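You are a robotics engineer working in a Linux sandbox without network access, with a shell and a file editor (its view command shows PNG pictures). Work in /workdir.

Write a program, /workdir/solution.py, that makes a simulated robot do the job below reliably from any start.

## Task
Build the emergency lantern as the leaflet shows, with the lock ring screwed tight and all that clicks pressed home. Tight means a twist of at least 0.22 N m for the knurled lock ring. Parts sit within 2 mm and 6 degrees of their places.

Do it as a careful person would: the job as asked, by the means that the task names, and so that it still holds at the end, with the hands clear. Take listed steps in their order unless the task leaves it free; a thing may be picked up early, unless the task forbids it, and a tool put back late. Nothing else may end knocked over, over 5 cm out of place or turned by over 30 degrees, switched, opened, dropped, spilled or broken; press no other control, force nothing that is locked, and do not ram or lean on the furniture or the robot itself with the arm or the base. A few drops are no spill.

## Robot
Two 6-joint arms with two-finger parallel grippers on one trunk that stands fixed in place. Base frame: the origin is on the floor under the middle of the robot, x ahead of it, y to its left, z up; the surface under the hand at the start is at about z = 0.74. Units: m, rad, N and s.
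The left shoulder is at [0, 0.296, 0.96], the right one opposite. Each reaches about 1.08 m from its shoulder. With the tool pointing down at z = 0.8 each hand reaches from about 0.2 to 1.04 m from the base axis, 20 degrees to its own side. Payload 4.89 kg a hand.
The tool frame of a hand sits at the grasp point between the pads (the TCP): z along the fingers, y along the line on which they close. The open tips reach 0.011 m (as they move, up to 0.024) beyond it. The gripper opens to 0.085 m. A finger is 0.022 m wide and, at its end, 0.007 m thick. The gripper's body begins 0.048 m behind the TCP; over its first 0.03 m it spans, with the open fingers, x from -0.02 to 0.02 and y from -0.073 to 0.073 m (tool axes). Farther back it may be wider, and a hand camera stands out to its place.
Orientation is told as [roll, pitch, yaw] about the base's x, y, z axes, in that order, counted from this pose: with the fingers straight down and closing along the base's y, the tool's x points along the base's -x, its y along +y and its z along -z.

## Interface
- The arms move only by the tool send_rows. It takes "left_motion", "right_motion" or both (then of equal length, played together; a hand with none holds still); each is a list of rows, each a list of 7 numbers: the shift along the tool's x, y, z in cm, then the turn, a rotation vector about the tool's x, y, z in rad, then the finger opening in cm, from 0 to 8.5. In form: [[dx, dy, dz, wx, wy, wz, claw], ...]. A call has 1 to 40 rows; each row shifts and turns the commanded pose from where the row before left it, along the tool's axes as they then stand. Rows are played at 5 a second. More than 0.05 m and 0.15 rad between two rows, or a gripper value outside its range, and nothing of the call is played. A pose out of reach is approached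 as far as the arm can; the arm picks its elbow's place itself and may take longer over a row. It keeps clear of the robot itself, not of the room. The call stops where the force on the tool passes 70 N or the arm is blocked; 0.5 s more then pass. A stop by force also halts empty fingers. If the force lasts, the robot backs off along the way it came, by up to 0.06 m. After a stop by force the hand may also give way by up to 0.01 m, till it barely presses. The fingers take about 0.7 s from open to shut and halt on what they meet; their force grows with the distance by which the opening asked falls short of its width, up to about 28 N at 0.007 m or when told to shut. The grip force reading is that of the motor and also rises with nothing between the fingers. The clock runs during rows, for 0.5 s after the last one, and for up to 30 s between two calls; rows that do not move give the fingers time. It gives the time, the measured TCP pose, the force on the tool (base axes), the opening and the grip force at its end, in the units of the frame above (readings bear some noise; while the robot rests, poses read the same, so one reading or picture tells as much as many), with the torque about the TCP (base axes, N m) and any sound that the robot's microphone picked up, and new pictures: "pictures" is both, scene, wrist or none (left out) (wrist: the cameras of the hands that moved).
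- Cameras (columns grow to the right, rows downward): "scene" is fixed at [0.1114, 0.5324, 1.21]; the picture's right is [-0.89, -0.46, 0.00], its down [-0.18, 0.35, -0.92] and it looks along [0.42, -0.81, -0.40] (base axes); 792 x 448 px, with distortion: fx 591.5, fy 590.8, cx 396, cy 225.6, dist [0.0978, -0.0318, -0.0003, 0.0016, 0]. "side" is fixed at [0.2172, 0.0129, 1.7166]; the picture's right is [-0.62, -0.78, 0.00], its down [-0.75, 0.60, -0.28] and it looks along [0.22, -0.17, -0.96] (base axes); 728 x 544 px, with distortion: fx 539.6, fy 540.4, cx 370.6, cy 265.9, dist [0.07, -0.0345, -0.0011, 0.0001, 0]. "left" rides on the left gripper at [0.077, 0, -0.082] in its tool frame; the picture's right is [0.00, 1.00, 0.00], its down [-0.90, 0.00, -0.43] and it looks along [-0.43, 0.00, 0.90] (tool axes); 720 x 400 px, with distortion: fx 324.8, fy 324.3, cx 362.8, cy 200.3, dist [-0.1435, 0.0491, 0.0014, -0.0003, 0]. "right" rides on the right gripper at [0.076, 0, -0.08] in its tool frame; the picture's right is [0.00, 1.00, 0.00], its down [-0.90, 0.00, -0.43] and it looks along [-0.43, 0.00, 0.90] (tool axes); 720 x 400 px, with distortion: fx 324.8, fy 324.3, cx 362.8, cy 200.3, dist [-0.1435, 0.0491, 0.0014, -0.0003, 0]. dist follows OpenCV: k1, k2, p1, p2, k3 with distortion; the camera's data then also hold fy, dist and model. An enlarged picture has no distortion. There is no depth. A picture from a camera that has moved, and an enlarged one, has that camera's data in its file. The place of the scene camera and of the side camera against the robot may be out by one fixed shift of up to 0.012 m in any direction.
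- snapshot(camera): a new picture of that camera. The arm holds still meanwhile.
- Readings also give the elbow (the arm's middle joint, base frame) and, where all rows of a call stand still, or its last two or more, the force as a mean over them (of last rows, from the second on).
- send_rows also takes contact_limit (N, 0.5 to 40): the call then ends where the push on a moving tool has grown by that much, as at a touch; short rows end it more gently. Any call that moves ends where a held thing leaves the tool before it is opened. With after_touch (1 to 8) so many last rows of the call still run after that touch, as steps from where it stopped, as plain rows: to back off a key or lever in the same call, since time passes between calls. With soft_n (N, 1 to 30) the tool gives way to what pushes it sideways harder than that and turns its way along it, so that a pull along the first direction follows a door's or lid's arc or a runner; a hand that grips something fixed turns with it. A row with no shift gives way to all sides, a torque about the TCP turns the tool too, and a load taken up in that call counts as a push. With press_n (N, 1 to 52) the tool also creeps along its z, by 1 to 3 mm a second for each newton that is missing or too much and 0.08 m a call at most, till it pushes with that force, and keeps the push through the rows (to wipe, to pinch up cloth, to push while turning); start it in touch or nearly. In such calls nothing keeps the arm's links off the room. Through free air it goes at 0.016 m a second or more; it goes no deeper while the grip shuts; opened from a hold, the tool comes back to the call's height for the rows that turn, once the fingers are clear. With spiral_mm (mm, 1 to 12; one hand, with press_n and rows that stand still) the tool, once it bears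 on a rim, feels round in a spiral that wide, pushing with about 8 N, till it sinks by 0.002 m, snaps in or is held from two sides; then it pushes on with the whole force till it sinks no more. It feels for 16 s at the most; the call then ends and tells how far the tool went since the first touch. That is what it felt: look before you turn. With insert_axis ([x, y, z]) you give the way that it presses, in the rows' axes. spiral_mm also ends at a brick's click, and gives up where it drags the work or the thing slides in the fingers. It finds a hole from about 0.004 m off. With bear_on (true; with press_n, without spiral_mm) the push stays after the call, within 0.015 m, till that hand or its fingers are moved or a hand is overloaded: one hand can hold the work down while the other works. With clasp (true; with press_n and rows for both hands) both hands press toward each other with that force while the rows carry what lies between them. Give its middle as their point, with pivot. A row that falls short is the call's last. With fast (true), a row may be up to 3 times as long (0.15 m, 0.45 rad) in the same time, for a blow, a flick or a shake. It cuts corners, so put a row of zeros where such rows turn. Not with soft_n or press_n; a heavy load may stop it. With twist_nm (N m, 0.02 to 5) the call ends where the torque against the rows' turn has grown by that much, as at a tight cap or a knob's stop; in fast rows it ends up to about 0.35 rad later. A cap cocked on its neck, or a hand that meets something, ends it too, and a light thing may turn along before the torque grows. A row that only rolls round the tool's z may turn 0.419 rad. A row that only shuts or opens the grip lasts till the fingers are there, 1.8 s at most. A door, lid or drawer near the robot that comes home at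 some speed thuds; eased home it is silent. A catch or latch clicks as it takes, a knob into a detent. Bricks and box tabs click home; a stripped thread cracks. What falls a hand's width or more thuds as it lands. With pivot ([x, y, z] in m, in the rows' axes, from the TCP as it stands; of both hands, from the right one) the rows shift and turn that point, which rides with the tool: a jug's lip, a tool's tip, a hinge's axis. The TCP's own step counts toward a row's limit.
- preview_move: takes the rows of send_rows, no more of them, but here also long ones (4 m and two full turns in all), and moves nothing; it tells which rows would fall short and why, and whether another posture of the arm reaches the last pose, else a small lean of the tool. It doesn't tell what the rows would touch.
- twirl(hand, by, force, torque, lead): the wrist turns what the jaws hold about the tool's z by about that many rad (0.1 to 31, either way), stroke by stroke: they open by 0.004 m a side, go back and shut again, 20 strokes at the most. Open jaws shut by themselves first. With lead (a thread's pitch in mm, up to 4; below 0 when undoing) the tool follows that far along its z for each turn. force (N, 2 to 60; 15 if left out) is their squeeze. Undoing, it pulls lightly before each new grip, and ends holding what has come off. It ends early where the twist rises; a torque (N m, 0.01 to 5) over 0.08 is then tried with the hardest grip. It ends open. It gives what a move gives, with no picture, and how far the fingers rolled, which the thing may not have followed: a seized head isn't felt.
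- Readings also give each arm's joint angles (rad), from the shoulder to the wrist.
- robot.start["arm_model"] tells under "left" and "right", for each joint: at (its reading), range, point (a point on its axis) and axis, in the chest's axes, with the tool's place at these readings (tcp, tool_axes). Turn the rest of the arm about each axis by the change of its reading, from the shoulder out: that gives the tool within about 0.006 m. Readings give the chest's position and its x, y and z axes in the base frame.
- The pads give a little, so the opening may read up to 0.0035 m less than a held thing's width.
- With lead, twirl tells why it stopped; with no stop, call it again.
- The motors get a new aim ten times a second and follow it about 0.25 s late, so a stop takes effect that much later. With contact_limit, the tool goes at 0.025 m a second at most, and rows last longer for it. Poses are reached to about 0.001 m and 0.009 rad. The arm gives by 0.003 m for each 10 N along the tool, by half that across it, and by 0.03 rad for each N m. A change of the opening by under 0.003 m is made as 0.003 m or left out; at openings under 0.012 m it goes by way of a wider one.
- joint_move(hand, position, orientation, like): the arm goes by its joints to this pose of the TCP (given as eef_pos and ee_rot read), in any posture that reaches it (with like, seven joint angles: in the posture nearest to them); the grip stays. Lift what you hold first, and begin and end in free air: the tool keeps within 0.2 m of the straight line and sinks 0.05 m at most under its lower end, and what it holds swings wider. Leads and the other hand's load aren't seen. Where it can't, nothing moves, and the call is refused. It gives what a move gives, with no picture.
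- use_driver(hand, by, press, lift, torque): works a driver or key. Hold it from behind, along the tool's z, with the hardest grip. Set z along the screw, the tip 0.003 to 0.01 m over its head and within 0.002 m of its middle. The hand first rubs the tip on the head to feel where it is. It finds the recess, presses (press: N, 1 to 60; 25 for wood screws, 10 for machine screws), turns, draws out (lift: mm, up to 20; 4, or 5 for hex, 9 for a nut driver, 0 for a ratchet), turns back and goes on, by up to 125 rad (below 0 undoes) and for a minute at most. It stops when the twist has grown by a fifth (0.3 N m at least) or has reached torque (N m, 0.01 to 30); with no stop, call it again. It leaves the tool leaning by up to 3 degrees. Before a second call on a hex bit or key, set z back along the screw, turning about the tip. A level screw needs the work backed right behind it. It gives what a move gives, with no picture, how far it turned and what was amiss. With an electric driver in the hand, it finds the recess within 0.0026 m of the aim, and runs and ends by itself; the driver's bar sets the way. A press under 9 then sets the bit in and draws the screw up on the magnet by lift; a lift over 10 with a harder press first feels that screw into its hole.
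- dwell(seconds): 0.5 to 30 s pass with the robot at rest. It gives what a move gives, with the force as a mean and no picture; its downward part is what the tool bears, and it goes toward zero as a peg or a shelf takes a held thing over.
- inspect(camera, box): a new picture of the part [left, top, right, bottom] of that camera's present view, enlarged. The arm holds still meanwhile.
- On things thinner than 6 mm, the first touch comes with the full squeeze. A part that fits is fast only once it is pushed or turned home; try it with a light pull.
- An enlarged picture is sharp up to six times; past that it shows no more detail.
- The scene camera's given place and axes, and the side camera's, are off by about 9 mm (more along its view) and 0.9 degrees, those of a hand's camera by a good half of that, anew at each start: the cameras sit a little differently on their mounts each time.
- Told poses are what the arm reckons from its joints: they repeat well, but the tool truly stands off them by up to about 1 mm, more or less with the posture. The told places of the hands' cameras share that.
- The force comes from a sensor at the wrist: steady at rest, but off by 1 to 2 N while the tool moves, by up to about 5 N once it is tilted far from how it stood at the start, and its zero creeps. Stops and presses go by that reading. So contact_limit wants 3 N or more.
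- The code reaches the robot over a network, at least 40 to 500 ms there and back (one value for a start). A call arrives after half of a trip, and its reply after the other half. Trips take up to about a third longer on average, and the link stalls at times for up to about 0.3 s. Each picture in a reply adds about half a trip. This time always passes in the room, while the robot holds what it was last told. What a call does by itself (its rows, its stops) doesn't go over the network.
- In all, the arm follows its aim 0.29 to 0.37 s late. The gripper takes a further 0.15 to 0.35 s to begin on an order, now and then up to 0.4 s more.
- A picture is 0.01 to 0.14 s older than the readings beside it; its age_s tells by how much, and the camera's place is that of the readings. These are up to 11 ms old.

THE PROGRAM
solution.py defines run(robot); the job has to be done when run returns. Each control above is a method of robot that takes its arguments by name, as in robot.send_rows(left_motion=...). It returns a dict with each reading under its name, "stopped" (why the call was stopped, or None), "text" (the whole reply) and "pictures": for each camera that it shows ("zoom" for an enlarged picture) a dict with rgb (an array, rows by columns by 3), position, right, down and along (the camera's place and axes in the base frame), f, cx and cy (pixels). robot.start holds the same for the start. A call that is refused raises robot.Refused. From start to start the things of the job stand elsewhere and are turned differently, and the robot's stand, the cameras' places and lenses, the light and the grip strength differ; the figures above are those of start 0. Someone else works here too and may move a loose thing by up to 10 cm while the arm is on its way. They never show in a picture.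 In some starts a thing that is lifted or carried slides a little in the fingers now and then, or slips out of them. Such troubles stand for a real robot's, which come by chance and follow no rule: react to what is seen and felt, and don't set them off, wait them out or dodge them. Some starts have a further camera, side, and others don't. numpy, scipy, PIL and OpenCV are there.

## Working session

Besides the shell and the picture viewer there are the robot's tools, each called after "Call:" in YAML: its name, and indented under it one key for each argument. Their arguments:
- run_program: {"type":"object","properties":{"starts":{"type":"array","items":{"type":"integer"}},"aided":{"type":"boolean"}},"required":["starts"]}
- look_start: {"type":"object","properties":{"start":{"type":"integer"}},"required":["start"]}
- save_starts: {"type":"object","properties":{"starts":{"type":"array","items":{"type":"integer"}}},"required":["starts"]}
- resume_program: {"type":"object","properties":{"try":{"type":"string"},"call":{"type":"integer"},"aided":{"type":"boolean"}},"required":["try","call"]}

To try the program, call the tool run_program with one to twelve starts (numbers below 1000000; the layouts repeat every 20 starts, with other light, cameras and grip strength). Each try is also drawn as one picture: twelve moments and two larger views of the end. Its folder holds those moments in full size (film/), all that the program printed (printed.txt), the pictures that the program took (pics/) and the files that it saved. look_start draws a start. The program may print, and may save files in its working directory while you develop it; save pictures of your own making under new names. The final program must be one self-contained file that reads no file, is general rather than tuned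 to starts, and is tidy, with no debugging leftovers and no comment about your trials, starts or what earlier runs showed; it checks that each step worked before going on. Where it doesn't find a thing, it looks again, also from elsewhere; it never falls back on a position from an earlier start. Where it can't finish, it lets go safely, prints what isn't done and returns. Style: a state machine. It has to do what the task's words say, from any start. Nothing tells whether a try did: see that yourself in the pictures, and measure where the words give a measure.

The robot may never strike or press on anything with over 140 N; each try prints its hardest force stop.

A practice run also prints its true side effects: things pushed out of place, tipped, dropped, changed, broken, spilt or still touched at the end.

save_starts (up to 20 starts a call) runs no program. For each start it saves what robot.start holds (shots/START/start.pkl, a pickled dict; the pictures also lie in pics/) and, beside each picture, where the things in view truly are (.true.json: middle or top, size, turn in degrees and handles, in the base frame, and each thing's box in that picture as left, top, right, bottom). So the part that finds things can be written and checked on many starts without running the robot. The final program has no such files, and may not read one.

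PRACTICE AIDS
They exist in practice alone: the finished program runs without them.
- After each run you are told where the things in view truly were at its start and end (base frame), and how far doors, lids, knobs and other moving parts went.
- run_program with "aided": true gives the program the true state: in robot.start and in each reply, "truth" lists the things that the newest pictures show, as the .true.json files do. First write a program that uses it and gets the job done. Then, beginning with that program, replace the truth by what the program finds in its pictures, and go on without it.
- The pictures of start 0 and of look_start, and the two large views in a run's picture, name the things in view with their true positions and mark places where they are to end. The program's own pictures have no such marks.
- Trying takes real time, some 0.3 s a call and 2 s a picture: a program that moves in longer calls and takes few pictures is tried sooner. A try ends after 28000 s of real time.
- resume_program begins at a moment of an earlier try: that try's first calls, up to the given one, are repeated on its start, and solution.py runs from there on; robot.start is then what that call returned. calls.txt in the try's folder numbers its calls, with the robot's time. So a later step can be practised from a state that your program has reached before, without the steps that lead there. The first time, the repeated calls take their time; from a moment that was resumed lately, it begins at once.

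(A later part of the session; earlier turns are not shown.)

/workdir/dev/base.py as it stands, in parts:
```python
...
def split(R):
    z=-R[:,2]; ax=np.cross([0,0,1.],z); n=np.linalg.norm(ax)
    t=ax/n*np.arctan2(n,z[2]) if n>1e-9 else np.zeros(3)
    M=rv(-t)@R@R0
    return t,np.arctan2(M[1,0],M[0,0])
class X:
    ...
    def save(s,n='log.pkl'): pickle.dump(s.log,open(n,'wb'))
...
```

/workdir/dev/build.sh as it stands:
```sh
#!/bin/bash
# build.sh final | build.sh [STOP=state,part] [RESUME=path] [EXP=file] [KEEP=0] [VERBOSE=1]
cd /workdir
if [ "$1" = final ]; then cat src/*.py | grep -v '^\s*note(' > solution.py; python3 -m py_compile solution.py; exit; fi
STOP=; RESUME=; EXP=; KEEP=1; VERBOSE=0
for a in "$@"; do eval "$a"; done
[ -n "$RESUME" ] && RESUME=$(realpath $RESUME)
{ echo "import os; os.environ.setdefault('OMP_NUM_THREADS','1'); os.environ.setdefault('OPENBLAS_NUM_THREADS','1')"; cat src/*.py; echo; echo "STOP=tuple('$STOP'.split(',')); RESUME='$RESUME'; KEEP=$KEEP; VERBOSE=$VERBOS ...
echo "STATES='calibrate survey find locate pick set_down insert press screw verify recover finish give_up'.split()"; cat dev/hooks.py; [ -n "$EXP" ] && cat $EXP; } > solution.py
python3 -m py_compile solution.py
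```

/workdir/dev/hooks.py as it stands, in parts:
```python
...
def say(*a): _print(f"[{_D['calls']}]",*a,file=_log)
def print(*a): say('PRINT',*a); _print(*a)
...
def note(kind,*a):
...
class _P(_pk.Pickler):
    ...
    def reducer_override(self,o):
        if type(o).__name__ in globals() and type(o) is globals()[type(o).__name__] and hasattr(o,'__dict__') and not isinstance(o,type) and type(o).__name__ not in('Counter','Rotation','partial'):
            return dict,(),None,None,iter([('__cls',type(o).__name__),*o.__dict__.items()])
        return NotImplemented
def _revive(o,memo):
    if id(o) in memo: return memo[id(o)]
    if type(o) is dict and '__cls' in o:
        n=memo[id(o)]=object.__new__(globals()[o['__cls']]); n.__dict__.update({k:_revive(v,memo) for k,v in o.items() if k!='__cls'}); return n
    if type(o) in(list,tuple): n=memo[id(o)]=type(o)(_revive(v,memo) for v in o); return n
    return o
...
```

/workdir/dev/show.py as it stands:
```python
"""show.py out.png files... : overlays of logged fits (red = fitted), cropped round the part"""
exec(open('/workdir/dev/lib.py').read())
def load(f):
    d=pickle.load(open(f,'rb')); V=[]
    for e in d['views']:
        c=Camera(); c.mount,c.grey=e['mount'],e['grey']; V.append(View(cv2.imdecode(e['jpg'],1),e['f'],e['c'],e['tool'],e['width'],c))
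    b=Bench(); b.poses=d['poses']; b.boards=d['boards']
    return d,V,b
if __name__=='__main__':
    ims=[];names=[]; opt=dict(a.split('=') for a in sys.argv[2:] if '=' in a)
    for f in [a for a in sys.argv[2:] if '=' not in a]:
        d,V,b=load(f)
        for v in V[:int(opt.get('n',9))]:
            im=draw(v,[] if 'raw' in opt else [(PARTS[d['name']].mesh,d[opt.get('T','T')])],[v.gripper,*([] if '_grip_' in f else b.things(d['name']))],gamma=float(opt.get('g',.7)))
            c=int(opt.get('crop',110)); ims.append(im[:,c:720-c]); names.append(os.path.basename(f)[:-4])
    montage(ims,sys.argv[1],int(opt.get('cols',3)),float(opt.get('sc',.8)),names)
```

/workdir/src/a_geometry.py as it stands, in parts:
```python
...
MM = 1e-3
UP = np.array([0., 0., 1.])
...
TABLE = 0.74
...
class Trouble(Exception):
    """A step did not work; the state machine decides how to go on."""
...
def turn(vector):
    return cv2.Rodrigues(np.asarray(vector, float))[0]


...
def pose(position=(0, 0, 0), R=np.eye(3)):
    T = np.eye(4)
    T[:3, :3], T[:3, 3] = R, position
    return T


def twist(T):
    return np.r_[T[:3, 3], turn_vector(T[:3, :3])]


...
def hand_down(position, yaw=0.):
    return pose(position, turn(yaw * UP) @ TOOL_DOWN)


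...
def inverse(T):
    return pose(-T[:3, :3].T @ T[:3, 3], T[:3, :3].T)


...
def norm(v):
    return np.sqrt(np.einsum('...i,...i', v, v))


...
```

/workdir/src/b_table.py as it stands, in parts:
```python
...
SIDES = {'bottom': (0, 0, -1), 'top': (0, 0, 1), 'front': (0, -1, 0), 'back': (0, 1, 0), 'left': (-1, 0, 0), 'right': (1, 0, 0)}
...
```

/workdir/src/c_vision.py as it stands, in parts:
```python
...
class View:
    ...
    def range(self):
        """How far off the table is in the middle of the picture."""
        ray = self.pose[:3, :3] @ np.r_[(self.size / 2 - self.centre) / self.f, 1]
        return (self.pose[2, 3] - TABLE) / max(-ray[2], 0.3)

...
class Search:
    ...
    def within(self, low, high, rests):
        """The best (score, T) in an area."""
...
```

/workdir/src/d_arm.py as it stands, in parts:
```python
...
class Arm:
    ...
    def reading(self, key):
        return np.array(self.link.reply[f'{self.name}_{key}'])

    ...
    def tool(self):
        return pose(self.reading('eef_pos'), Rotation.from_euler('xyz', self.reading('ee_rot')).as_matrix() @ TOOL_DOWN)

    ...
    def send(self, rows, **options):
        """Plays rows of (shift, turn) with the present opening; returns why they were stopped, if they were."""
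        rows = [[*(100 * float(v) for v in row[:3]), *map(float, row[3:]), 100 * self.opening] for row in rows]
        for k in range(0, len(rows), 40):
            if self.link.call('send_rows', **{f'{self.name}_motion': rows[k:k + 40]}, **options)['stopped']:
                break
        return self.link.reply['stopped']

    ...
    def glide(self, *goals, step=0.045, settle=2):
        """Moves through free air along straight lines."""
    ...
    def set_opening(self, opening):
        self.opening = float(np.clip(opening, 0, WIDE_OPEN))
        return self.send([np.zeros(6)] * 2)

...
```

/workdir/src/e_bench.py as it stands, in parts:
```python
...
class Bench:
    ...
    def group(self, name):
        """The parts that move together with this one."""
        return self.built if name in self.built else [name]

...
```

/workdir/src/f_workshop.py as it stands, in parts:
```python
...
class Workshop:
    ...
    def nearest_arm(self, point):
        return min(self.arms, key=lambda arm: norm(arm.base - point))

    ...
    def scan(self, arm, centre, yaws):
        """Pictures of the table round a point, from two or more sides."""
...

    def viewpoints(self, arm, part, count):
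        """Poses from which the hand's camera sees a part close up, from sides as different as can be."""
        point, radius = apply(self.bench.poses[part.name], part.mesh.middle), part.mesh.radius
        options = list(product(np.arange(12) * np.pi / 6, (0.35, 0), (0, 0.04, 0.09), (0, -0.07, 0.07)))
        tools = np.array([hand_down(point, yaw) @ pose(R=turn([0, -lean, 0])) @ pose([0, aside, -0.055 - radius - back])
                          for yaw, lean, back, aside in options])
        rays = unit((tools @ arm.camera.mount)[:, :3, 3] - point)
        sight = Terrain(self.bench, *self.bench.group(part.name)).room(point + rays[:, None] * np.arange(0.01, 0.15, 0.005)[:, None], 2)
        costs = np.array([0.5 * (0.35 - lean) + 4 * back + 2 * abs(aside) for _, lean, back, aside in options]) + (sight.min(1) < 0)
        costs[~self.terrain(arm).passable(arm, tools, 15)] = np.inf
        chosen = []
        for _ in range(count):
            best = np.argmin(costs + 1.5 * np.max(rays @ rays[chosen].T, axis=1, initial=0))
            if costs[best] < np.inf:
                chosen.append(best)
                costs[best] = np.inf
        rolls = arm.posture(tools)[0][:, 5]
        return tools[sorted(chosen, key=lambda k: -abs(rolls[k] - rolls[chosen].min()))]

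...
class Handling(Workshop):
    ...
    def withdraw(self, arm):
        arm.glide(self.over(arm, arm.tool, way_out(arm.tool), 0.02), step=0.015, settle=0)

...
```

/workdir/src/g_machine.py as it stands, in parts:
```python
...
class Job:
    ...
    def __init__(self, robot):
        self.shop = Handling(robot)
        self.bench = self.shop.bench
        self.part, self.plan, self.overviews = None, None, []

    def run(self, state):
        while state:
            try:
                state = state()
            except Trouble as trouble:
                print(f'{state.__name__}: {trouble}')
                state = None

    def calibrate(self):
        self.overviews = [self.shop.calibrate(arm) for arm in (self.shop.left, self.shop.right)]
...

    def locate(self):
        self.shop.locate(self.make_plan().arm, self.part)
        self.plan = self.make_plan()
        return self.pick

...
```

Call:
run_program:
  starts: [1]
  aided: true

```text
start 1: the program ran to its end; ended at 74 s after 40 calls; force stops 0; side effects: none; picture: runs/010_start1/film.png
truly, at the start (base frame, m): lantern chassis middle [0.609, -0.173, 0.755], turned 168.0 degrees; blue battery block middle [0.689, 0.165, 0.764], turned -122.0 degrees; red driver card middle [0.59, 0.032, 0.767], turned -94.0 degrees; rocker switch panel middle [0.56, 0.098, 0.762], turned -135.0 degrees; charging jack panel middle [0.576, 0.152, 0.762], turned -79.0 degrees; finned diode block middle [0.481, -0.293, 0.759], turned -135.0 degrees; lamp reflector middle [0.553, -0.287, 0.755], turned 41.0 degrees; white diffuser dome middle [0.57, -0.349, 0.773], turned -90.0 degrees; lantern relay middle [0.459, 0.027, 0.756], turned -28.0 degrees; slotted lantern shell middle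 [0.695, 0.047, 0.775], turned 140.0 degrees; lantern deck middle [0.66, -0.357, 0.762], turned -90.0 degrees; knurled lock ring middle [0.623, -0.479, 0.751], turned 70.0 degrees; orange dimmer knob middle [0.554, -0.408, 0.753], turned 179.0 degrees; yellow lantern fuse middle [0.548, -0.518, 0.744], turned 130.0 degrees; lantern handle middle [0.725, -0.357, 0.794], turned -90.0 degrees; lantern lamp parts board middle [0.605, -0.357, 0.75], turned -90.0 degrees
truly, at the end (base frame, m): lantern chassis middle [0.643, -0.119, 0.755], turned 147.0 degrees; blue battery block middle [0.689, 0.165, 0.764], turned -122.0 degrees; red driver card middle [0.59, 0.032, 0.767], turned -94.0 degrees; rocker switch panel middle [0.56, 0.098, 0.762], turned -135.0 degrees; charging jack panel middle [0.576, 0.152, 0.762], turned -79.0 degrees; finned diode block middle [0.481, -0.293, 0.759], turned -135.0 degrees; lamp reflector middle [0.553, -0.287, 0.755], turned 41.0 degrees; white diffuser dome middle [0.57, -0.349, 0.773], turned -90.0 degrees; lantern relay middle [0.459, 0.027, 0.756], turned -28.0 degrees; slotted lantern shell middle [0.695, 0.047, 0.775], turned 140.0 degrees; lantern deck middle [0.66, -0.357, 0.762], turned -90.0 degrees; knurled lock ring middle [0.623, -0.479, 0.751], turned 70.0 degrees; orange dimmer knob middle [0.554, -0.408, 0.753], turned 179.0 degrees; yellow lantern fuse middle [0.548, -0.518, 0.744], turned 130.0 degrees; lantern handle middle [0.725, -0.357, 0.794], turned -90.0 degrees; lantern lamp parts board middle [0.605, -0.357, 0.75], turned -90.0 degrees
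pick: the chassis is no longer where it was
```

```bash
cd /workdir && grep -v "survey " runs/010_start1/log.txt
```

```text
[0] == calibrate  clock 0 real 0 cpu 0 
[32] == locate chassis clock 37 real 53 cpu 20 
[38] locate chassis 0.67  truth_err [-0.0, 1.0, 1.0] tilt 0/0 yaw 168/168.0
[38] == pick chassis clock 66 real 71 cpu 23 left cost 0.7 w 25 gap 7/7 tilt 0/0 final True grip [-26.1  11.   37.4]
[40] refit chassis -0.01 moved [0.5, 0.6, 0.1, 0.0, 0.0, -0.3] truth_err [-34.0, -53.0, 1.0] tilt 0/0 yaw 168/147.0
[40] PRINT pick: the chassis is no longer where it was
```

```bash
cd /workdir && python3 - <<'EOF'
p='src/g_machine.py'; s=open(p).read()
s=s.replace('''                print(f'{state.__name__}: {trouble}')
                state = None
''','''                print(f'{state.__name__}: {trouble}')
                self.setbacks[self.part] += 1
                state = self.recover if self.setbacks[self.part] < 4 else None
''')
s=s.replace('''        self.part, self.plan, self.overviews = None, None, []
''','''        self.part, self.plan, self.overviews = None, None, []
        self.setbacks = Counter()
''')
s=s.replace('''    def locate(self):''','''    def recover(self):
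        for arm in self.shop.arms:
            if arm.part:
                return None
            if arm.tool[2, 3] < TABLE + 0.15:
                arm.set_opening(arm.opening or arm.width + 8 * MM)
                self.shop.withdraw(arm)
        return self.find

    def find(self):
        self.shop.find(self.part)
        return self.locate

    def locate(self):''')
open(p,'w').write(s)
p='src/f_workshop.py'; s=open(p).read()
s=s.replace('''    def viewpoints(self''','''    def find(self, part):
        """Looks for a part round the place where it was last seen, then all over the bench."""
        bench = self.bench
        last = bench.poses.pop(part.name)[:3, 3] * [1, 1, 0] + TABLE * UP if part.name in bench.poses else bench.gap
        for centre, reach in ((last, 0.14), *((bench.gap + [0, y, 0], 0.21) for y in (0, -0.22, 0.22))):
            arm = self.nearest_arm(centre)
            search = self.search(part, self.scan(arm, centre, (-0.7 * arm.side, 0.2 * arm.side, 1.2 * arm.side)))
            found = (0, None)
            for rests in (part.rests, tuple(side for side in SIDES if side not in part.rests)):
                if found[0] < 1.5 * self.SEEN:
                    found = max(found, search.within(centre[:2] - reach, centre[:2] + reach, rests), key=first)
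            note('find', part.name, *found, search.views)
            if found[0] > self.SEEN:
                bench.poses[part.name] = found[1]
                return
        raise Trouble(f'the {part.name} is nowhere to be seen')

    def viewpoints(self''')
open(p,'w').write(s)
p='dev/hooks.py'; s=open(p).read()
s=s.replace('''    if type(o) in(list,tuple):''','''    if type(o) is Counter: return o
    if type(o) in(list,tuple):''').replace("and hasattr(o,'__dict__') and not isinstance(o,type) and type(o).__name__ not in('Counter','Rotation','partial')","and type(o).__name__ in('Job','Handling','Workshop','Bench','Arm','Camera','Plan')")
open(p,'w').write(s)
EOF
dev/build.sh STOP=locate,card VERBOSE=1
```

```text
(no output)
```

Call:
run_program:
  starts: [1]
  aided: true

```text
start 1: the program ran to its end; ended at 240 s after 129 calls; force stops 0; side effects: none; picture: runs/011_start1/film.png
truly, at the start (base frame, m): lantern chassis middle [0.609, -0.173, 0.755], turned 168.0 degrees; blue battery block middle [0.689, 0.165, 0.764], turned -122.0 degrees; red driver card middle [0.59, 0.032, 0.767], turned -94.0 degrees; rocker switch panel middle [0.56, 0.098, 0.762], turned -135.0 degrees; charging jack panel middle [0.576, 0.152, 0.762], turned -79.0 degrees; finned diode block middle [0.481, -0.293, 0.759], turned -135.0 degrees; lamp reflector middle [0.553, -0.287, 0.755], turned 41.0 degrees; white diffuser dome middle [0.57, -0.349, 0.773], turned -90.0 degrees; lantern relay middle [0.459, 0.027, 0.756], turned -28.0 degrees; slotted lantern shell middle [0.695, 0.047, 0.775], turned 140.0 degrees; lantern deck middle [0.66, -0.357, 0.762], turned -90.0 degrees; knurled lock ring middle [0.623, -0.479, 0.751], turned 70.0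 degrees; orange dimmer knob middle [0.554, -0.408, 0.753], turned 179.0 degrees; yellow lantern fuse middle [0.548, -0.518, 0.744], turned 130.0 degrees; lantern handle middle [0.725, -0.357, 0.794], turned -90.0 degrees; lantern lamp parts board middle [0.605, -0.357, 0.75], turned -90.0 degrees
truly, at the end (base frame, m): lantern chassis middle [0.536, -0.131, 0.755], turned 0.0 degrees; blue battery block middle [0.51, -0.119, 0.771], turned -1.0 degrees; red driver card middle [0.59, 0.032, 0.767], turned -94.0 degrees; rocker switch panel middle [0.56, 0.098, 0.762], turned -135.0 degrees; charging jack panel middle [0.576, 0.152, 0.762], turned -79.0 degrees; finned diode block middle [0.481, -0.293, 0.759], turned -135.0 degrees; lamp reflector middle [0.553, -0.287, 0.755], turned 41.0 degrees; white diffuser dome middle [0.57, -0.349, 0.773], turned -90.0 degrees; lantern relay middle [0.459, 0.027, 0.756], turned -28.0 degrees; slotted lantern shell middle [0.695, 0.047, 0.775], turned 140.0 degrees; lantern deck middle [0.66, -0.357, 0.762], turned -90.0 degrees; knurled lock ring middle [0.623, -0.479, 0.751], turned 70.0 degrees; orange dimmer knob middle [0.554, -0.408, 0.753], turned 179.0 degrees; yellow lantern fuse middle [0.548, -0.518, 0.744], turned 130.0 degrees; lantern handle middle [0.725, -0.357, 0.794], turned -90.0 degrees; lantern body parts board middle [0.606, 0.076, 0.75], turned -94.0 degrees
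pick: the chassis is no longer where it was
```

```bash
cd /workdir && grep -v "survey " runs/011_start1/log.txt | tail -n +6
```

```text
[40] PRINT pick: the chassis is no longer where it was
[40] == recover chassis clock 74 real 79 cpu 24 
[42] == find chassis clock 76 real 81 cpu 24 
[52] find chassis 0.69  truth_err [0.0, -0.0, 1.0] tilt 1/0 yaw 166/166.0
[52] == locate chassis clock 91 real 94 cpu 25 
[59] locate chassis 0.66  truth_err [0.0, 0.0, 1.0] tilt 0/0 yaw 166/166.0
[59] == pick chassis clock 108 real 108 cpu 27 left cost 0.7 w 25 gap 7/7 tilt 0/0 final True grip [-26.1  11.   37.4]
[61] refit chassis 0.64 moved [0.3, -0.3, 0.0, -0.0, 0.0, -0.0] truth_err [0.0, 0.0, 1.0] tilt 0/0 yaw 166/166.0
[63] reach off [-0.0, -0.0, 2.7] [-0.2, 0.1, -0.1] F [0.4, -0.1, 0.4] M [0.03, 0.07, -0.03] w 40.0 
[64] reach off [0.3, -0.1, 0.1] [-0.2, 0.1, -0.1] F [0.1, 0.4, 0.5] M [-0.04, 0.04, -0.02] w 40.0 
[65] closed off [-0.0, -0.0, 0.2] [0.1, -0.3, -0.1] F [-0.6, 0.9, 0.6] M [-0.04, -0.14, 0.01] w 25.2 
[68] grip chassis 0.45 moved [-0.4, -0.0, 0.0, 0.3, 0.2, 0.0] truth_err [1.0, 1.0, 1.0] tilt 1/1 yaw 166/166.0
[68] == set_down chassis clock 125 real 121 cpu 27 
[70] grip chassis 0.44 moved [0.0, -0.1, -0.1, 0.1, 0.1, -0.1] truth_err [0.0, 1.0, 0.0] tilt 0/0 yaw 1/1.0
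[72] down off [-0.1, 0.5, 0.9] [0.2, 0.0, -0.4] F [0.0, -0.4, -2.0] M [0.08, 0.12, -0.03] w 25.2 stopped in row 7 (left hand): the force on the tool changed 
[80] locate chassis 0.64  truth_err [1.0, 0.0, 1.0] tilt 0/0 yaw -0/0.0
[80] == locate battery clock 158 real 146 cpu 29 
[87] locate battery 0.68  truth_err [0.0, 1.0, 0.0] tilt 0/0 yaw -122/-122.0
[87] == pick battery clock 181 real 162 cpu 30 left cost 0.2 w 20 gap 7/7 tilt 0/0 final True grip [ 0.   0.  36.7]
[89] refit battery 0.87 moved [-0.7, -0.9, -1.3, 0.5, -0.6, -0.2] truth_err [-1.0, 0.0, -1.0] tilt 1/0 yaw -122/-122.0
[91] reach off [-0.3, -0.4, 2.0] [0.1, 0.1, -0.2] F [0.2, 0.0, 0.7] M [0.03, 0.07, -0.02] w 34.1 
[92] reach off [0.4, 0.1, 0.1] [-0.0, -0.0, 0.3] F [-0.1, -0.1, 0.6] M [0.04, 0.0, -0.01] w 34.1 
[93] closed off [0.3, 0.1, 0.1] [-0.0, -0.0, 0.3] F [-0.2, -0.2, 0.8] M [0.04, 0.01, -0.01] w 20.0 
[96] grip battery 0.67 moved [-0.3, -0.1, -0.6, -0.2, 1.0, 0.2] truth_err [-1.0, -1.0, -0.0] tilt 2/0 yaw -122/-122.0
[96] == insert battery clock 194 real 172 cpu 31 
[98] refit chassis 0.46 moved [0.3, -0.1, -0.1, 0.0, 0.0, -0.2] truth_err [1.0, 0.0, 1.0] tilt 0/0 yaw -0/0.0
[100] grip battery 0.66 moved [0.4, 0.0, -0.4, -0.1, 0.3, -0.5] truth_err [1.0, 0.0, 1.0] tilt 0/2 yaw -0/0.0
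[101] refit chassis 0.21 moved [-0.1, -0.4, -0.2, 0.0, -0.0, -0.0] truth_err [1.0, -0.0, 1.0] tilt 0/0 yaw -0/0.0
[106] aim off [-0.1, -0.1, 19.4] [0.1, 0.3, 0.4] F [0.2, 0.5, -0.3] M [-0.07, 0.05, -0.02] w 20.0 
[111] aim off [-0.4, 0.6, 13.3] [0.1, -0.4, -0.1] F [0.5, 0.0, -0.1] M [0.0, 0.08, -0.01] w 20.0 
[113] push off [-0.2, 0.3, 0.6] [0.1, -0.4, -0.1] F [0.4, -0.4, 0.9] M [0.07, 0.05, 0.01] w 20.0 stopped in row 12 (left hand): the force on the tool changed
[114] push off [-0.1, 0.2, 0.5] [0.1, -0.1, -0.1] F [0.1, -0.1, 1.5] M [0.06, 0.06, 0.02] w 20.0 stopped in row 4 (left hand): the force on the tool changed 
[115] push off [-0.1, 0.2, 0.5] [0.1, -0.1, -0.1] F [0.1, -0.1, 1.9] M [0.05, 0.07, 0.01] w 20.0 stopped in row 4 (left hand): the force on the tool changed 
[116] push off [-0.1, 0.1, 0.5] [0.1, -0.0, -0.1] F [0.1, 0.1, 1.6] M [0.01, 0.07, 0.0] w 20.0 stopped in row 4 (left hand): the force on the tool changed 
[117] push off [-0.0, 0.1, 0.5] [0.1, -0.0, -0.1] F [0.2, 0.0, 1.7] M [0.0, 0.1, 0.01] w 20.0 stopped in row 4 (left hand): the force on the tool changed 
[118] press off [0.8, -0.3, -0.6] [0.1, 0.4, -0.3] F [-1.8, 3.2, 22.4] M [0.18, 0.5, -0.05] w 20.0 
[120] ease off [0.7, -0.4, -0.5] [-0.1, 0.1, -0.0] F [-0.2, 0.0, 13.3] M [0.11, 0.37, 0.0] w 20.0 
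[121] grip battery 0.60 moved [-2.1, -0.0, 1.5, 0.1, -0.5, 0.3] truth_err [3.0, 1.0, -1.0] tilt 0/1 yaw -1/-1.0
[123] == verify battery clock 230 real 207 cpu 31 
[129] refit chassis 0.62 moved [0.1, -0.1, -0.2, 0.1, -0.1, 0.2] truth_err [-0.0, 1.0, 1.0] tilt 0/0 yaw -0/0.0
[129] seated battery 0.86 moved [0.4, 0.1, -0.1, 0.1, 0.4, -0.5] truth_err [0.0, 0.0, 0.0] tilt 0/0 yaw -1/-1.0
[129] == locate card clock 240 real 215 cpu 32 
```

```bash
cd /workdir && python3 - <<'EOF'
import re
t=open('runs/011_start1/replies.txt').read().split('#')[1:]
for b in t:
    n=int(b.split()[0])
    if 99<=n<=113:
        g=lambda k:re.search(k+': (.*)',b).group(1)
        print(n,g('clock'),g('left_eef_pos'),g('left_ee_rot'),g('left_joint angles'))
print([b for b in t if b.startswith('113 ')][0][:420]); print([b for b in t if b.startswith('118 ')][0][-500:])
EOF
```

```text
99 201.8 [0.5088, -0.1184, 0.8194] [-0.005, -0.016, -0.005] [0.686, 0.681, 0.0, 1.518, 2.215, 1.578, 0.681]Traceback (most recent call last):
  File "<stdin>", line 7, in <module>
  File "<stdin>", line 6, in <lambda>
AttributeError: 'NoneType' object has no attribute 'group'
```

```bash
cd /workdir && python3 - <<'EOF'
import re
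t=open('runs/011_start1/replies.txt').read().split('#')[1:]
for b in t:
    n=int(b.split()[0])
    if 99<=n<=112:
        g=lambda k:(re.search(k+': (.*)',b) or [0,'-'])[1]
        print(n,g('clock'),g('left_eef_pos'),g('left_ee_rot'),g('left_joint angles'))
for k in('100 ','113 ','118 '): print('\n'.join(l for l in [b for b in t if b.startswith(k)][0].split('\n') if not l.startswith(('right_','chest','left_j','left_el'))))
EOF
```

```text
99 201.8 [0.5088, -0.1184, 0.8194] [-0.005, -0.016, -0.005] [0.686, 0.681, 0.0, 1.518, 2.215, 1.578, 0.681]
100 - - - -
101 - - - -
102 203.3 [0.5088, -0.1184, 0.8087] [0.002, -0.022, -0.005] [0.689, 0.696, 0.0, 1.524, 2.236, 1.587, 0.684]
103 204.4 [0.5104, -0.1182, 0.8087] [-0.004, -0.016, -0.014] [0.684, 0.698, 0.0, 1.52, 2.234, 1.578, 0.67]
104 205.6 [0.5096, -0.1189, 0.8084] [-0.011, -0.021, -0.014] [0.686, 0.695, 0.0, 1.529, 2.248, 1.576, 0.672]
105 206.7 [0.5086, -0.118, 0.808] [-0.005, -0.028, -0.014] [0.688, 0.695, 0.0, 1.534, 2.251, 1.585, 0.674]
106 207.8 [0.5094, -0.1186, 0.8088] [-0.003, -0.016, -0.005] [0.686, 0.698, 0.0, 1.52, 2.232, 1.578, 0.681]
107 209.0 [0.5103, -0.118, 0.8026] [-0.011, -0.021, -0.012] [0.684, 0.703, 0.0, 1.532, 2.258, 1.576, 0.67]
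108 210.1 [0.5092, -0.1187, 0.8026] [0.002, -0.022, -0.014] [0.689, 0.707, 0.0, 1.524, 2.246, 1.587, 0.675]
109 211.2 [0.5092, -0.1185, 0.8022] [-0.01, -0.021, -0.014] [0.684, 0.703, 0.0, 1.532, 2.258, 1.576, 0.672]
110 212.4 [0.5103, -0.1195, 0.8021] [-0.003, -0.016, -0.006] [0.686, 0.709, 0.0, 1.52, 2.244, 1.578, 0.681]
111 213.5 [0.5091, -0.1179, 0.8027] [-0.004, -0.028, -0.014] [0.688, 0.702, 0.0, 1.536, 2.262, 1.585, 0.674]
112 - - - -
100 inspect {'camera': 'left', 'box': [172, 156, 551, 366]}
1.76 times; it has an f, cx and cy of its own

113 send_rows {'contact_limit': 6}
clock: 216.9
left_eef_pos: [0.5093, -0.1182, 0.79]
left_ee_rot: [-0.004, -0.028, -0.014]
left_wrist_force: [0.4, -0.4, 0.9]
left_moment: [0.07, 0.05, 0.01]
left_width: 0.02
left_grip_force: 44.7
left joints allow a turn about the tool's z of: [3.665, -2.269]
stopped in row 12 (left hand): the force on the tool changed by as much as was asked; the commanded pose now lies on the row's line, as far along as the tool got

118 send_rows {'press_n': 30}
clock: 224.5
left_eef_pos: [0.5103, -0.1188, 0.7888]
left_ee_rot: [-0.003, -0.014, -0.016]
left_wrist_force: [-1.8, 3.2, 22.4]
left_mean force: [-0.89, 2.38, 15.98]
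left_moment: [0.18, 0.5, -0.05]
left_width: 0.02
left_grip_force: 44.8
left joints allow a turn about the tool's z of: [3.665, -2.269]
```

```bash
cd /workdir && ls runs/011_start1/s*; tail -3 runs/011_start1/calls.txt; cat > /tmp/x1.py <<'EOF'
def experiment(job):
    a=job.shop.left; a.glide(hand_down([.5,-.1,.9])); T0=a.tool
    for ax,n,st in((0,14,.25e-3),(1,14,.25e-3),(2,10,-.25e-3),(3,8,.003),(5,8,.003)):
        out=[]
        for k in range(n):
            a.send([np.eye(6)[ax]*st,np.zeros(6)]); t=twist(inverse(T0)@a.tool); out.append(np.r_[t[:3]*1e4,t[3:]*1e3].round().astype(int).tolist())
        say(ax,str(out).replace(', ',','))
    out=[]
    for k in range(6):
        a.send([np.zeros(6)]*3); t=twist(inverse(T0)@a.tool); out.append(np.r_[t[:3]*1e4,t[3:]*1e3].round().astype(int).tolist())
    say('still',str(out).replace(', ',','))
EOF
dev/build.sh RESUME=runs/011_start1/s0129_locate.pkl EXP=/tmp/x1.py
```

```text
runs/011_start1/s0000_calibrate.pkl
runs/011_start1/s0012_survey.pkl
runs/011_start1/s0032_locate.pkl
runs/011_start1/s0038_pick.pkl
runs/011_start1/s0040_recover.pkl
runs/011_start1/s0042_find.pkl
runs/011_start1/s0052_locate.pkl
runs/011_start1/s0059_pick.pkl
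runs/011_start1/s0068_set_down.pkl
runs/011_start1/s0080_locate.pkl
runs/011_start1/s0087_pick.pkl
runs/011_start1/s0096_insert.pkl
runs/011_start1/s0123_verify.pkl
runs/011_start1/s0129_locate.pkl
runs/011_start1/solution.py
127 240.0 s send_rows
128 240.2 s inspect
129 240.3 s inspect
```

Call:
resume_program:
  try: "011_start1"
  call: 129

```text
start 1: the program ran to its end; ended at 316 s after 61 calls; force stops 0; side effects: none; picture: runs/012_start1/film.png
truly, at the start (base frame, m): lantern chassis middle [0.609, -0.173, 0.755], turned 168.0 degrees; blue battery block middle [0.689, 0.165, 0.764], turned -122.0 degrees; red driver card middle [0.59, 0.032, 0.767], turned -94.0 degrees; rocker switch panel middle [0.56, 0.098, 0.762], turned -135.0 degrees; charging jack panel middle [0.576, 0.152, 0.762], turned -79.0 degrees; finned diode block middle [0.481, -0.293, 0.759], turned -135.0 degrees; lamp reflector middle [0.553, -0.287, 0.755], turned 41.0 degrees; white diffuser dome middle [0.57, -0.349, 0.773], turned -90.0 degrees; lantern relay middle [0.459, 0.027, 0.756], turned -28.0 degrees; slotted lantern shell middle [0.695, 0.047, 0.775], turned 140.0 degrees; lantern deck middle [0.66, -0.357, 0.762], turned -90.0 degrees; knurled lock ring middle [0.623, -0.479, 0.751], turned 70.0 degrees; orange dimmer knob middle [0.554, -0.408, 0.753], turned 179.0 degrees; yellow lantern fuse middle [0.548, -0.518, 0.744], turned 130.0 degrees; lantern handle middle [0.725, -0.357, 0.794], turned -90.0 degrees; lantern lamp parts board middle [0.605, -0.357, 0.75], turned -90.0 degrees
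truly, at the end (base frame, m): lantern chassis middle [0.536, -0.131, 0.755], turned 0.0 degrees; blue battery block middle [0.51, -0.119, 0.771], turned -1.0 degrees; red driver card middle [0.59, 0.032, 0.767], turned -94.0 degrees; rocker switch panel middle [0.56, 0.098, 0.762], turned -135.0 degrees; charging jack panel middle [0.576, 0.152, 0.762], turned -79.0 degrees; finned diode block middle [0.481, -0.293, 0.759], turned -135.0 degrees; lamp reflector middle [0.553, -0.287, 0.755], turned 41.0 degrees; white diffuser dome middle [0.57, -0.349, 0.773], turned -90.0 degrees; lantern relay middle [0.459, 0.027, 0.756], turned -28.0 degrees; slotted lantern shell middle [0.695, 0.047, 0.775], turned 140.0 degrees; lantern deck middle [0.66, -0.357, 0.762], turned -90.0 degrees; knurled lock ring middle [0.623, -0.479, 0.751], turned 70.0 degrees; orange dimmer knob middle [0.554, -0.408, 0.753], turned 179.0 degrees; yellow lantern fuse middle [0.548, -0.518, 0.744], turned 130.0 degrees; lantern handle middle [0.725, -0.357, 0.794], turned -90.0 degrees; lantern body parts board middle [0.606, 0.076, 0.75], turned -94.0 degrees
```

```bash
cd /workdir && cat runs/012*/log.txt
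```

```text
[144] 0 [[0,0,1,0,2,0],[0,0,1,0,2,0],[0,0,1,0,2,0],[0,0,1,0,2,0],[10,2,2,0,0,0],[10,2,3,0,2,0],[10,2,3,0,2,0],[10,2,2,0,0,0],[10,2,3,0,2,0],[17,-8,2,0,0,0],[17,-8,2,0,2,0],[25,3,2,0,0,0],[25,3,2,0,2,0],[25,3,2,0,2,0]]
[158] 1 [[25,3,2,0,2,0],[25,3,2,0,2,0],[25,3,2,0,2,0],[25,3,2,0,2,0],[30,11,-1,0,0,0],[31,10,-1,0,2,0],[25,15,-1,0,2,0],[25,15,-1,0,2,0],[25,15,-1,0,2,0],[25,15,-1,0,2,0],[25,15,-1,0,2,0],[23,28,1,1,2,0],[24,27,1,0,2,0],[24,27,1,0,2,0]]
[168] 2 [[24,27,1,0,2,0],[24,27,1,0,2,0],[24,26,-7,0,0,0],[24,26,-7,0,2,0],[24,26,-7,0,2,0],[24,26,-7,0,2,0],[24,26,-7,0,2,0],[25,27,-19,0,0,0],[25,27,-19,0,2,0],[25,27,-19,0,2,0]]
[176] 3 [[25,27,-18,0,2,0],[25,27,-19,0,2,0],[25,27,-19,0,2,0],[25,29,-19,12,2,0],[25,29,-18,12,2,0],[25,28,-19,12,2,0],[25,29,-19,12,2,0],[25,29,-20,26,4,0]]
[184] 5 [[25,30,-19,26,4,0],[25,30,-19,26,4,0],[25,30,-19,26,4,0],[25,30,-19,26,4,8],[25,30,-19,26,4,8],[25,30,-19,26,4,8],[25,30,-19,24,4,17],[25,30,-19,25,4,17]]
[190] still [[25,30,-19,24,4,17],[25,30,-19,24,4,17],[25,30,-19,24,4,17],[25,30,-19,25,4,17],[25,30,-19,24,4,17],[25,30,-19,25,4,17]]
```

```bash
cd /workdir && cat > /tmp/x1.py <<'EOF'
def experiment(job):
    a=job.shop.left; a.glide(hand_down([.5,-.1,.9])); T0=a.tool; C=T0.copy(); rng=np.random.default_rng(1); rec=[]
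    for k in range(70):
        want=T0@pose(rng.uniform(-.004,.004,3),turn(rng.uniform(-.03,.03,3)*(k>=40)))
        a.send([twist(inverse(C)@want),np.zeros(6)]); C=want
        rec.append(np.r_[twist(inverse(T0)@C),twist(inverse(T0)@a.tool),a.reading('joint angles')])
    np.save('rec.npy',rec)
EOF
dev/build.sh RESUME=runs/011_start1/s0129_locate.pkl EXP=/tmp/x1.py
```

```text
(no output)
```

Call:
resume_program:
  try: "011_start1"
  call: 129

```text
start 1: the program ran to its end; ended at 326 s after 71 calls; force stops 0; side effects: none; picture: runs/013_start1/film.png
truly, at the start (base frame, m): lantern chassis middle [0.609, -0.173, 0.755], turned 168.0 degrees; blue battery block middle [0.689, 0.165, 0.764], turned -122.0 degrees; red driver card middle [0.59, 0.032, 0.767], turned -94.0 degrees; rocker switch panel middle [0.56, 0.098, 0.762], turned -135.0 degrees; charging jack panel middle [0.576, 0.152, 0.762], turned -79.0 degrees; finned diode block middle [0.481, -0.293, 0.759], turned -135.0 degrees; lamp reflector middle [0.553, -0.287, 0.755], turned 41.0 degrees; white diffuser dome middle [0.57, -0.349, 0.773], turned -90.0 degrees; lantern relay middle [0.459, 0.027, 0.756], turned -28.0 degrees; slotted lantern shell middle [0.695, 0.047, 0.775], turned 140.0 degrees; lantern deck middle [0.66, -0.357, 0.762], turned -90.0 degrees; knurled lock ring middle [0.623, -0.479, 0.751], turned 70.0 degrees; orange dimmer knob middle [0.554, -0.408, 0.753], turned 179.0 degrees; yellow lantern fuse middle [0.548, -0.518, 0.744], turned 130.0 degrees; lantern handle middle [0.725, -0.357, 0.794], turned -90.0 degrees; lantern lamp parts board middle [0.605, -0.357, 0.75], turned -90.0 degrees
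truly, at the end (base frame, m): lantern chassis middle [0.536, -0.131, 0.755], turned 0.0 degrees; blue battery block middle [0.51, -0.119, 0.771], turned -1.0 degrees; red driver card middle [0.59, 0.032, 0.767], turned -94.0 degrees; rocker switch panel middle [0.56, 0.098, 0.762], turned -135.0 degrees; charging jack panel middle [0.576, 0.152, 0.762], turned -79.0 degrees; finned diode block middle [0.481, -0.293, 0.759], turned -135.0 degrees; lamp reflector middle [0.553, -0.287, 0.755], turned 41.0 degrees; white diffuser dome middle [0.57, -0.349, 0.773], turned -90.0 degrees; lantern relay middle [0.459, 0.027, 0.756], turned -28.0 degrees; slotted lantern shell middle [0.695, 0.047, 0.775], turned 140.0 degrees; lantern deck middle [0.66, -0.357, 0.762], turned -90.0 degrees; knurled lock ring middle [0.623, -0.479, 0.751], turned 70.0 degrees; orange dimmer knob middle [0.554, -0.408, 0.753], turned 179.0 degrees; yellow lantern fuse middle [0.548, -0.518, 0.744], turned 130.0 degrees; lantern handle middle [0.725, -0.357, 0.794], turned -90.0 degrees; lantern body parts board middle [0.606, 0.076, 0.75], turned -94.0 degrees
```

```bash
cd /workdir && python3 - <<'EOF'
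import numpy as np
np.set_printoptions(suppress=True,linewidth=200,precision=2)
r=np.load('runs/013_start1/rec.npy'); e=(r[:,6:12]-r[:,:6])*1000
print(e[:40].mean(0),e[:40].std(0)); print(e[40:].mean(0),e[40:].std(0))
for nm,P,rng in(('pos',r[:,6:9]*1000,(0.8,1.4)),('rot',r[40:,9:12]*1000,(7,12))):
    best=[]
    for L in np.linspace(*rng,60):
        for az in np.radians(np.arange(0,180,1.)):
            for el in np.radians(np.arange(-88,90,2.)):
                k=np.array([np.cos(az)*np.cos(el),np.sin(az)*np.cos(el),np.sin(el)])/L
                best.append((abs(np.exp(2j*np.pi*P@k).mean()),L,np.degrees(az),np.degrees(el)))
    best.sort(reverse=True); seen=[]
    for b in best[:3000]:
        if all(abs(b[2]-s[2])+abs(b[3]-s[3])>20 for s in seen) and len(seen)<5: seen.append(b); print(nm,np.array(b))
EOF
```

```text
[-0.26  0.18 -0.1   0.4  -0.15  0.  ] [0.34 0.27 0.26 0.8  0.53 0.  ]
[-0.45  0.21 -0.29 -0.89 -0.23 -4.34] [0.29 0.27 0.33 2.57 2.05 2.35]
pos [ 0.38  1.04 49.   -2.  ]
pos [ 0.37  1.02 92.   52.  ]
pos [  0.36   0.85 160.    18.  ]
pos [ 0.35  0.96 66.   48.  ]
pos [  0.35   1.25  72.   -30.  ]
rot [  0.54   7.85  76.   -48.  ]
rot [  0.53   7.34  59.   -14.  ]
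rot [ 0.53  7.59 59.   10.  ]
rot [  0.52   7.76  24.   -38.  ]
rot [ 0.52  7.42  0.   14.  ]
```

```bash
cd /workdir && python3 - <<'EOF'
import numpy as np
np.set_printoptions(suppress=True,linewidth=200,precision=2)
r=np.load('runs/013_start1/rec.npy'); e=(r[:,6:12]-r[:,:6])*1000
P=r[:40,6:9]*1000
L,az,el=np.meshgrid(np.linspace(.5,2,150),np.radians(np.arange(0,180,1.)),np.radians(np.arange(-90,90,3.)),indexing='ij')
K=(np.stack([np.cos(az)*np.cos(el),np.sin(az)*np.cos(el),np.sin(el)],-1)/L[...,None]).reshape(-1,3)
sc=np.concatenate([abs(np.exp(2j*np.pi*P@k.T).mean(0)) for k in np.array_split(K,50)])
seen=[]
for i in np.argsort(-sc)[:5000]:
    if all(min(np.linalg.norm(K[i]-s),np.linalg.norm(K[i]+s))>.2 for s in seen) and len(seen)<6: seen.append(K[i]); print(round(sc[i],2),K[i],1/np.linalg.norm(K[i]))
print(np.c_[np.diff(r[:14,:3],axis=0)*1000,np.diff(r[:14,6:9],axis=0)*1000,e[1:14,:3]])
print(np.c_[np.diff(r[40:52,3:6],axis=0)*1000,np.diff(r[40:52,9:12],axis=0)*1000])
EOF
```

```text
0.56 [ 0.52  0.25 -0.46] 1.3557046979865772
0.54 [-0.66  1.1  -1.28] 0.5503355704697986
0.52 [-0.23  0.63 -1.17] 0.7416107382550335
0.5 [-0.31  0.86  1.12] 0.6912751677852349
0.49 [-0.45  1.79  0.39] 0.5302013422818792
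0.48 [0.45 0.96 0.69] 0.7919463087248322
[[ 2.53 -4.33  3.24  1.49 -4.29  3.31 -0.72  0.22 -0.1 ]
 [-3.98  3.03 -1.97 -3.59  3.4  -2.11 -0.33  0.59 -0.23]
 [-1.01 -4.21  3.58 -0.71 -4.69  4.01 -0.03  0.11  0.2 ]
 [ 6.07  3.7  -1.67  5.71  3.58 -2.11 -0.39 -0.   -0.24]
 [-3.56 -4.87  0.66 -3.51 -4.49  1.01 -0.33  0.38  0.12]
 [-3.81  3.3  -1.31 -3.09  2.9  -1.31  0.38 -0.02  0.12]
 [ 4.43 -2.15  3.04  3.6  -1.9   3.21 -0.45  0.23  0.29]
 [-3.56  4.48 -1.25 -3.29  4.1  -2.11 -0.18 -0.15 -0.57]
 [ 0.35 -5.9   1.38  0.79 -5.8   1.82  0.26 -0.04 -0.13]
 [ 0.66 -0.6  -1.68  0.4  -0.61 -2.   -0.   -0.05 -0.45]
 [-0.47  5.06  1.27 -1.29  4.91  1.19 -0.82 -0.2  -0.54]
 [ 5.44 -1.73 -1.72  5.5  -1.61 -1.   -0.76 -0.08  0.19]
 [-0.54  3.7   0.57 -0.09  4.4   0.39 -0.31  0.62  0.01]]
[[  3.07  20.77 -13.82   4.22  18.87 -15.09]
 [-15.9  -35.2    2.87 -16.54 -32.73  -0.01]
 [ 29.93  17.81  -3.62  31.29  17.46  -1.84]
 [  4.72  26.2   18.98   6.24  19.17  16.71]
 [ -5.32 -20.08 -15.35  -0.14 -14.16  -9.77]
 [-45.68   2.83   0.6  -46.01  -0.36  -0.08]
 [ 41.65  19.25  49.39  36.89  20.07  48.83]
 [-47.01 -43.27   2.95 -48.56 -42.51  -0.13]
 [ 43.88  -0.01 -47.9   43.4   -1.96 -43.4 ]
 [-15.37  21.54  24.57 -15.67  26.22  24.73]
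 [-26.59  -2.33  -0.91 -24.    -3.02  -0.06]]
```

```bash
cd /workdir; cd runs/011_start1; python3 ../../dev/show.py /tmp/a.png v0089* v0096* v0098* v0100* v0101* v0121* sc=1
```

```text
(no output)
```

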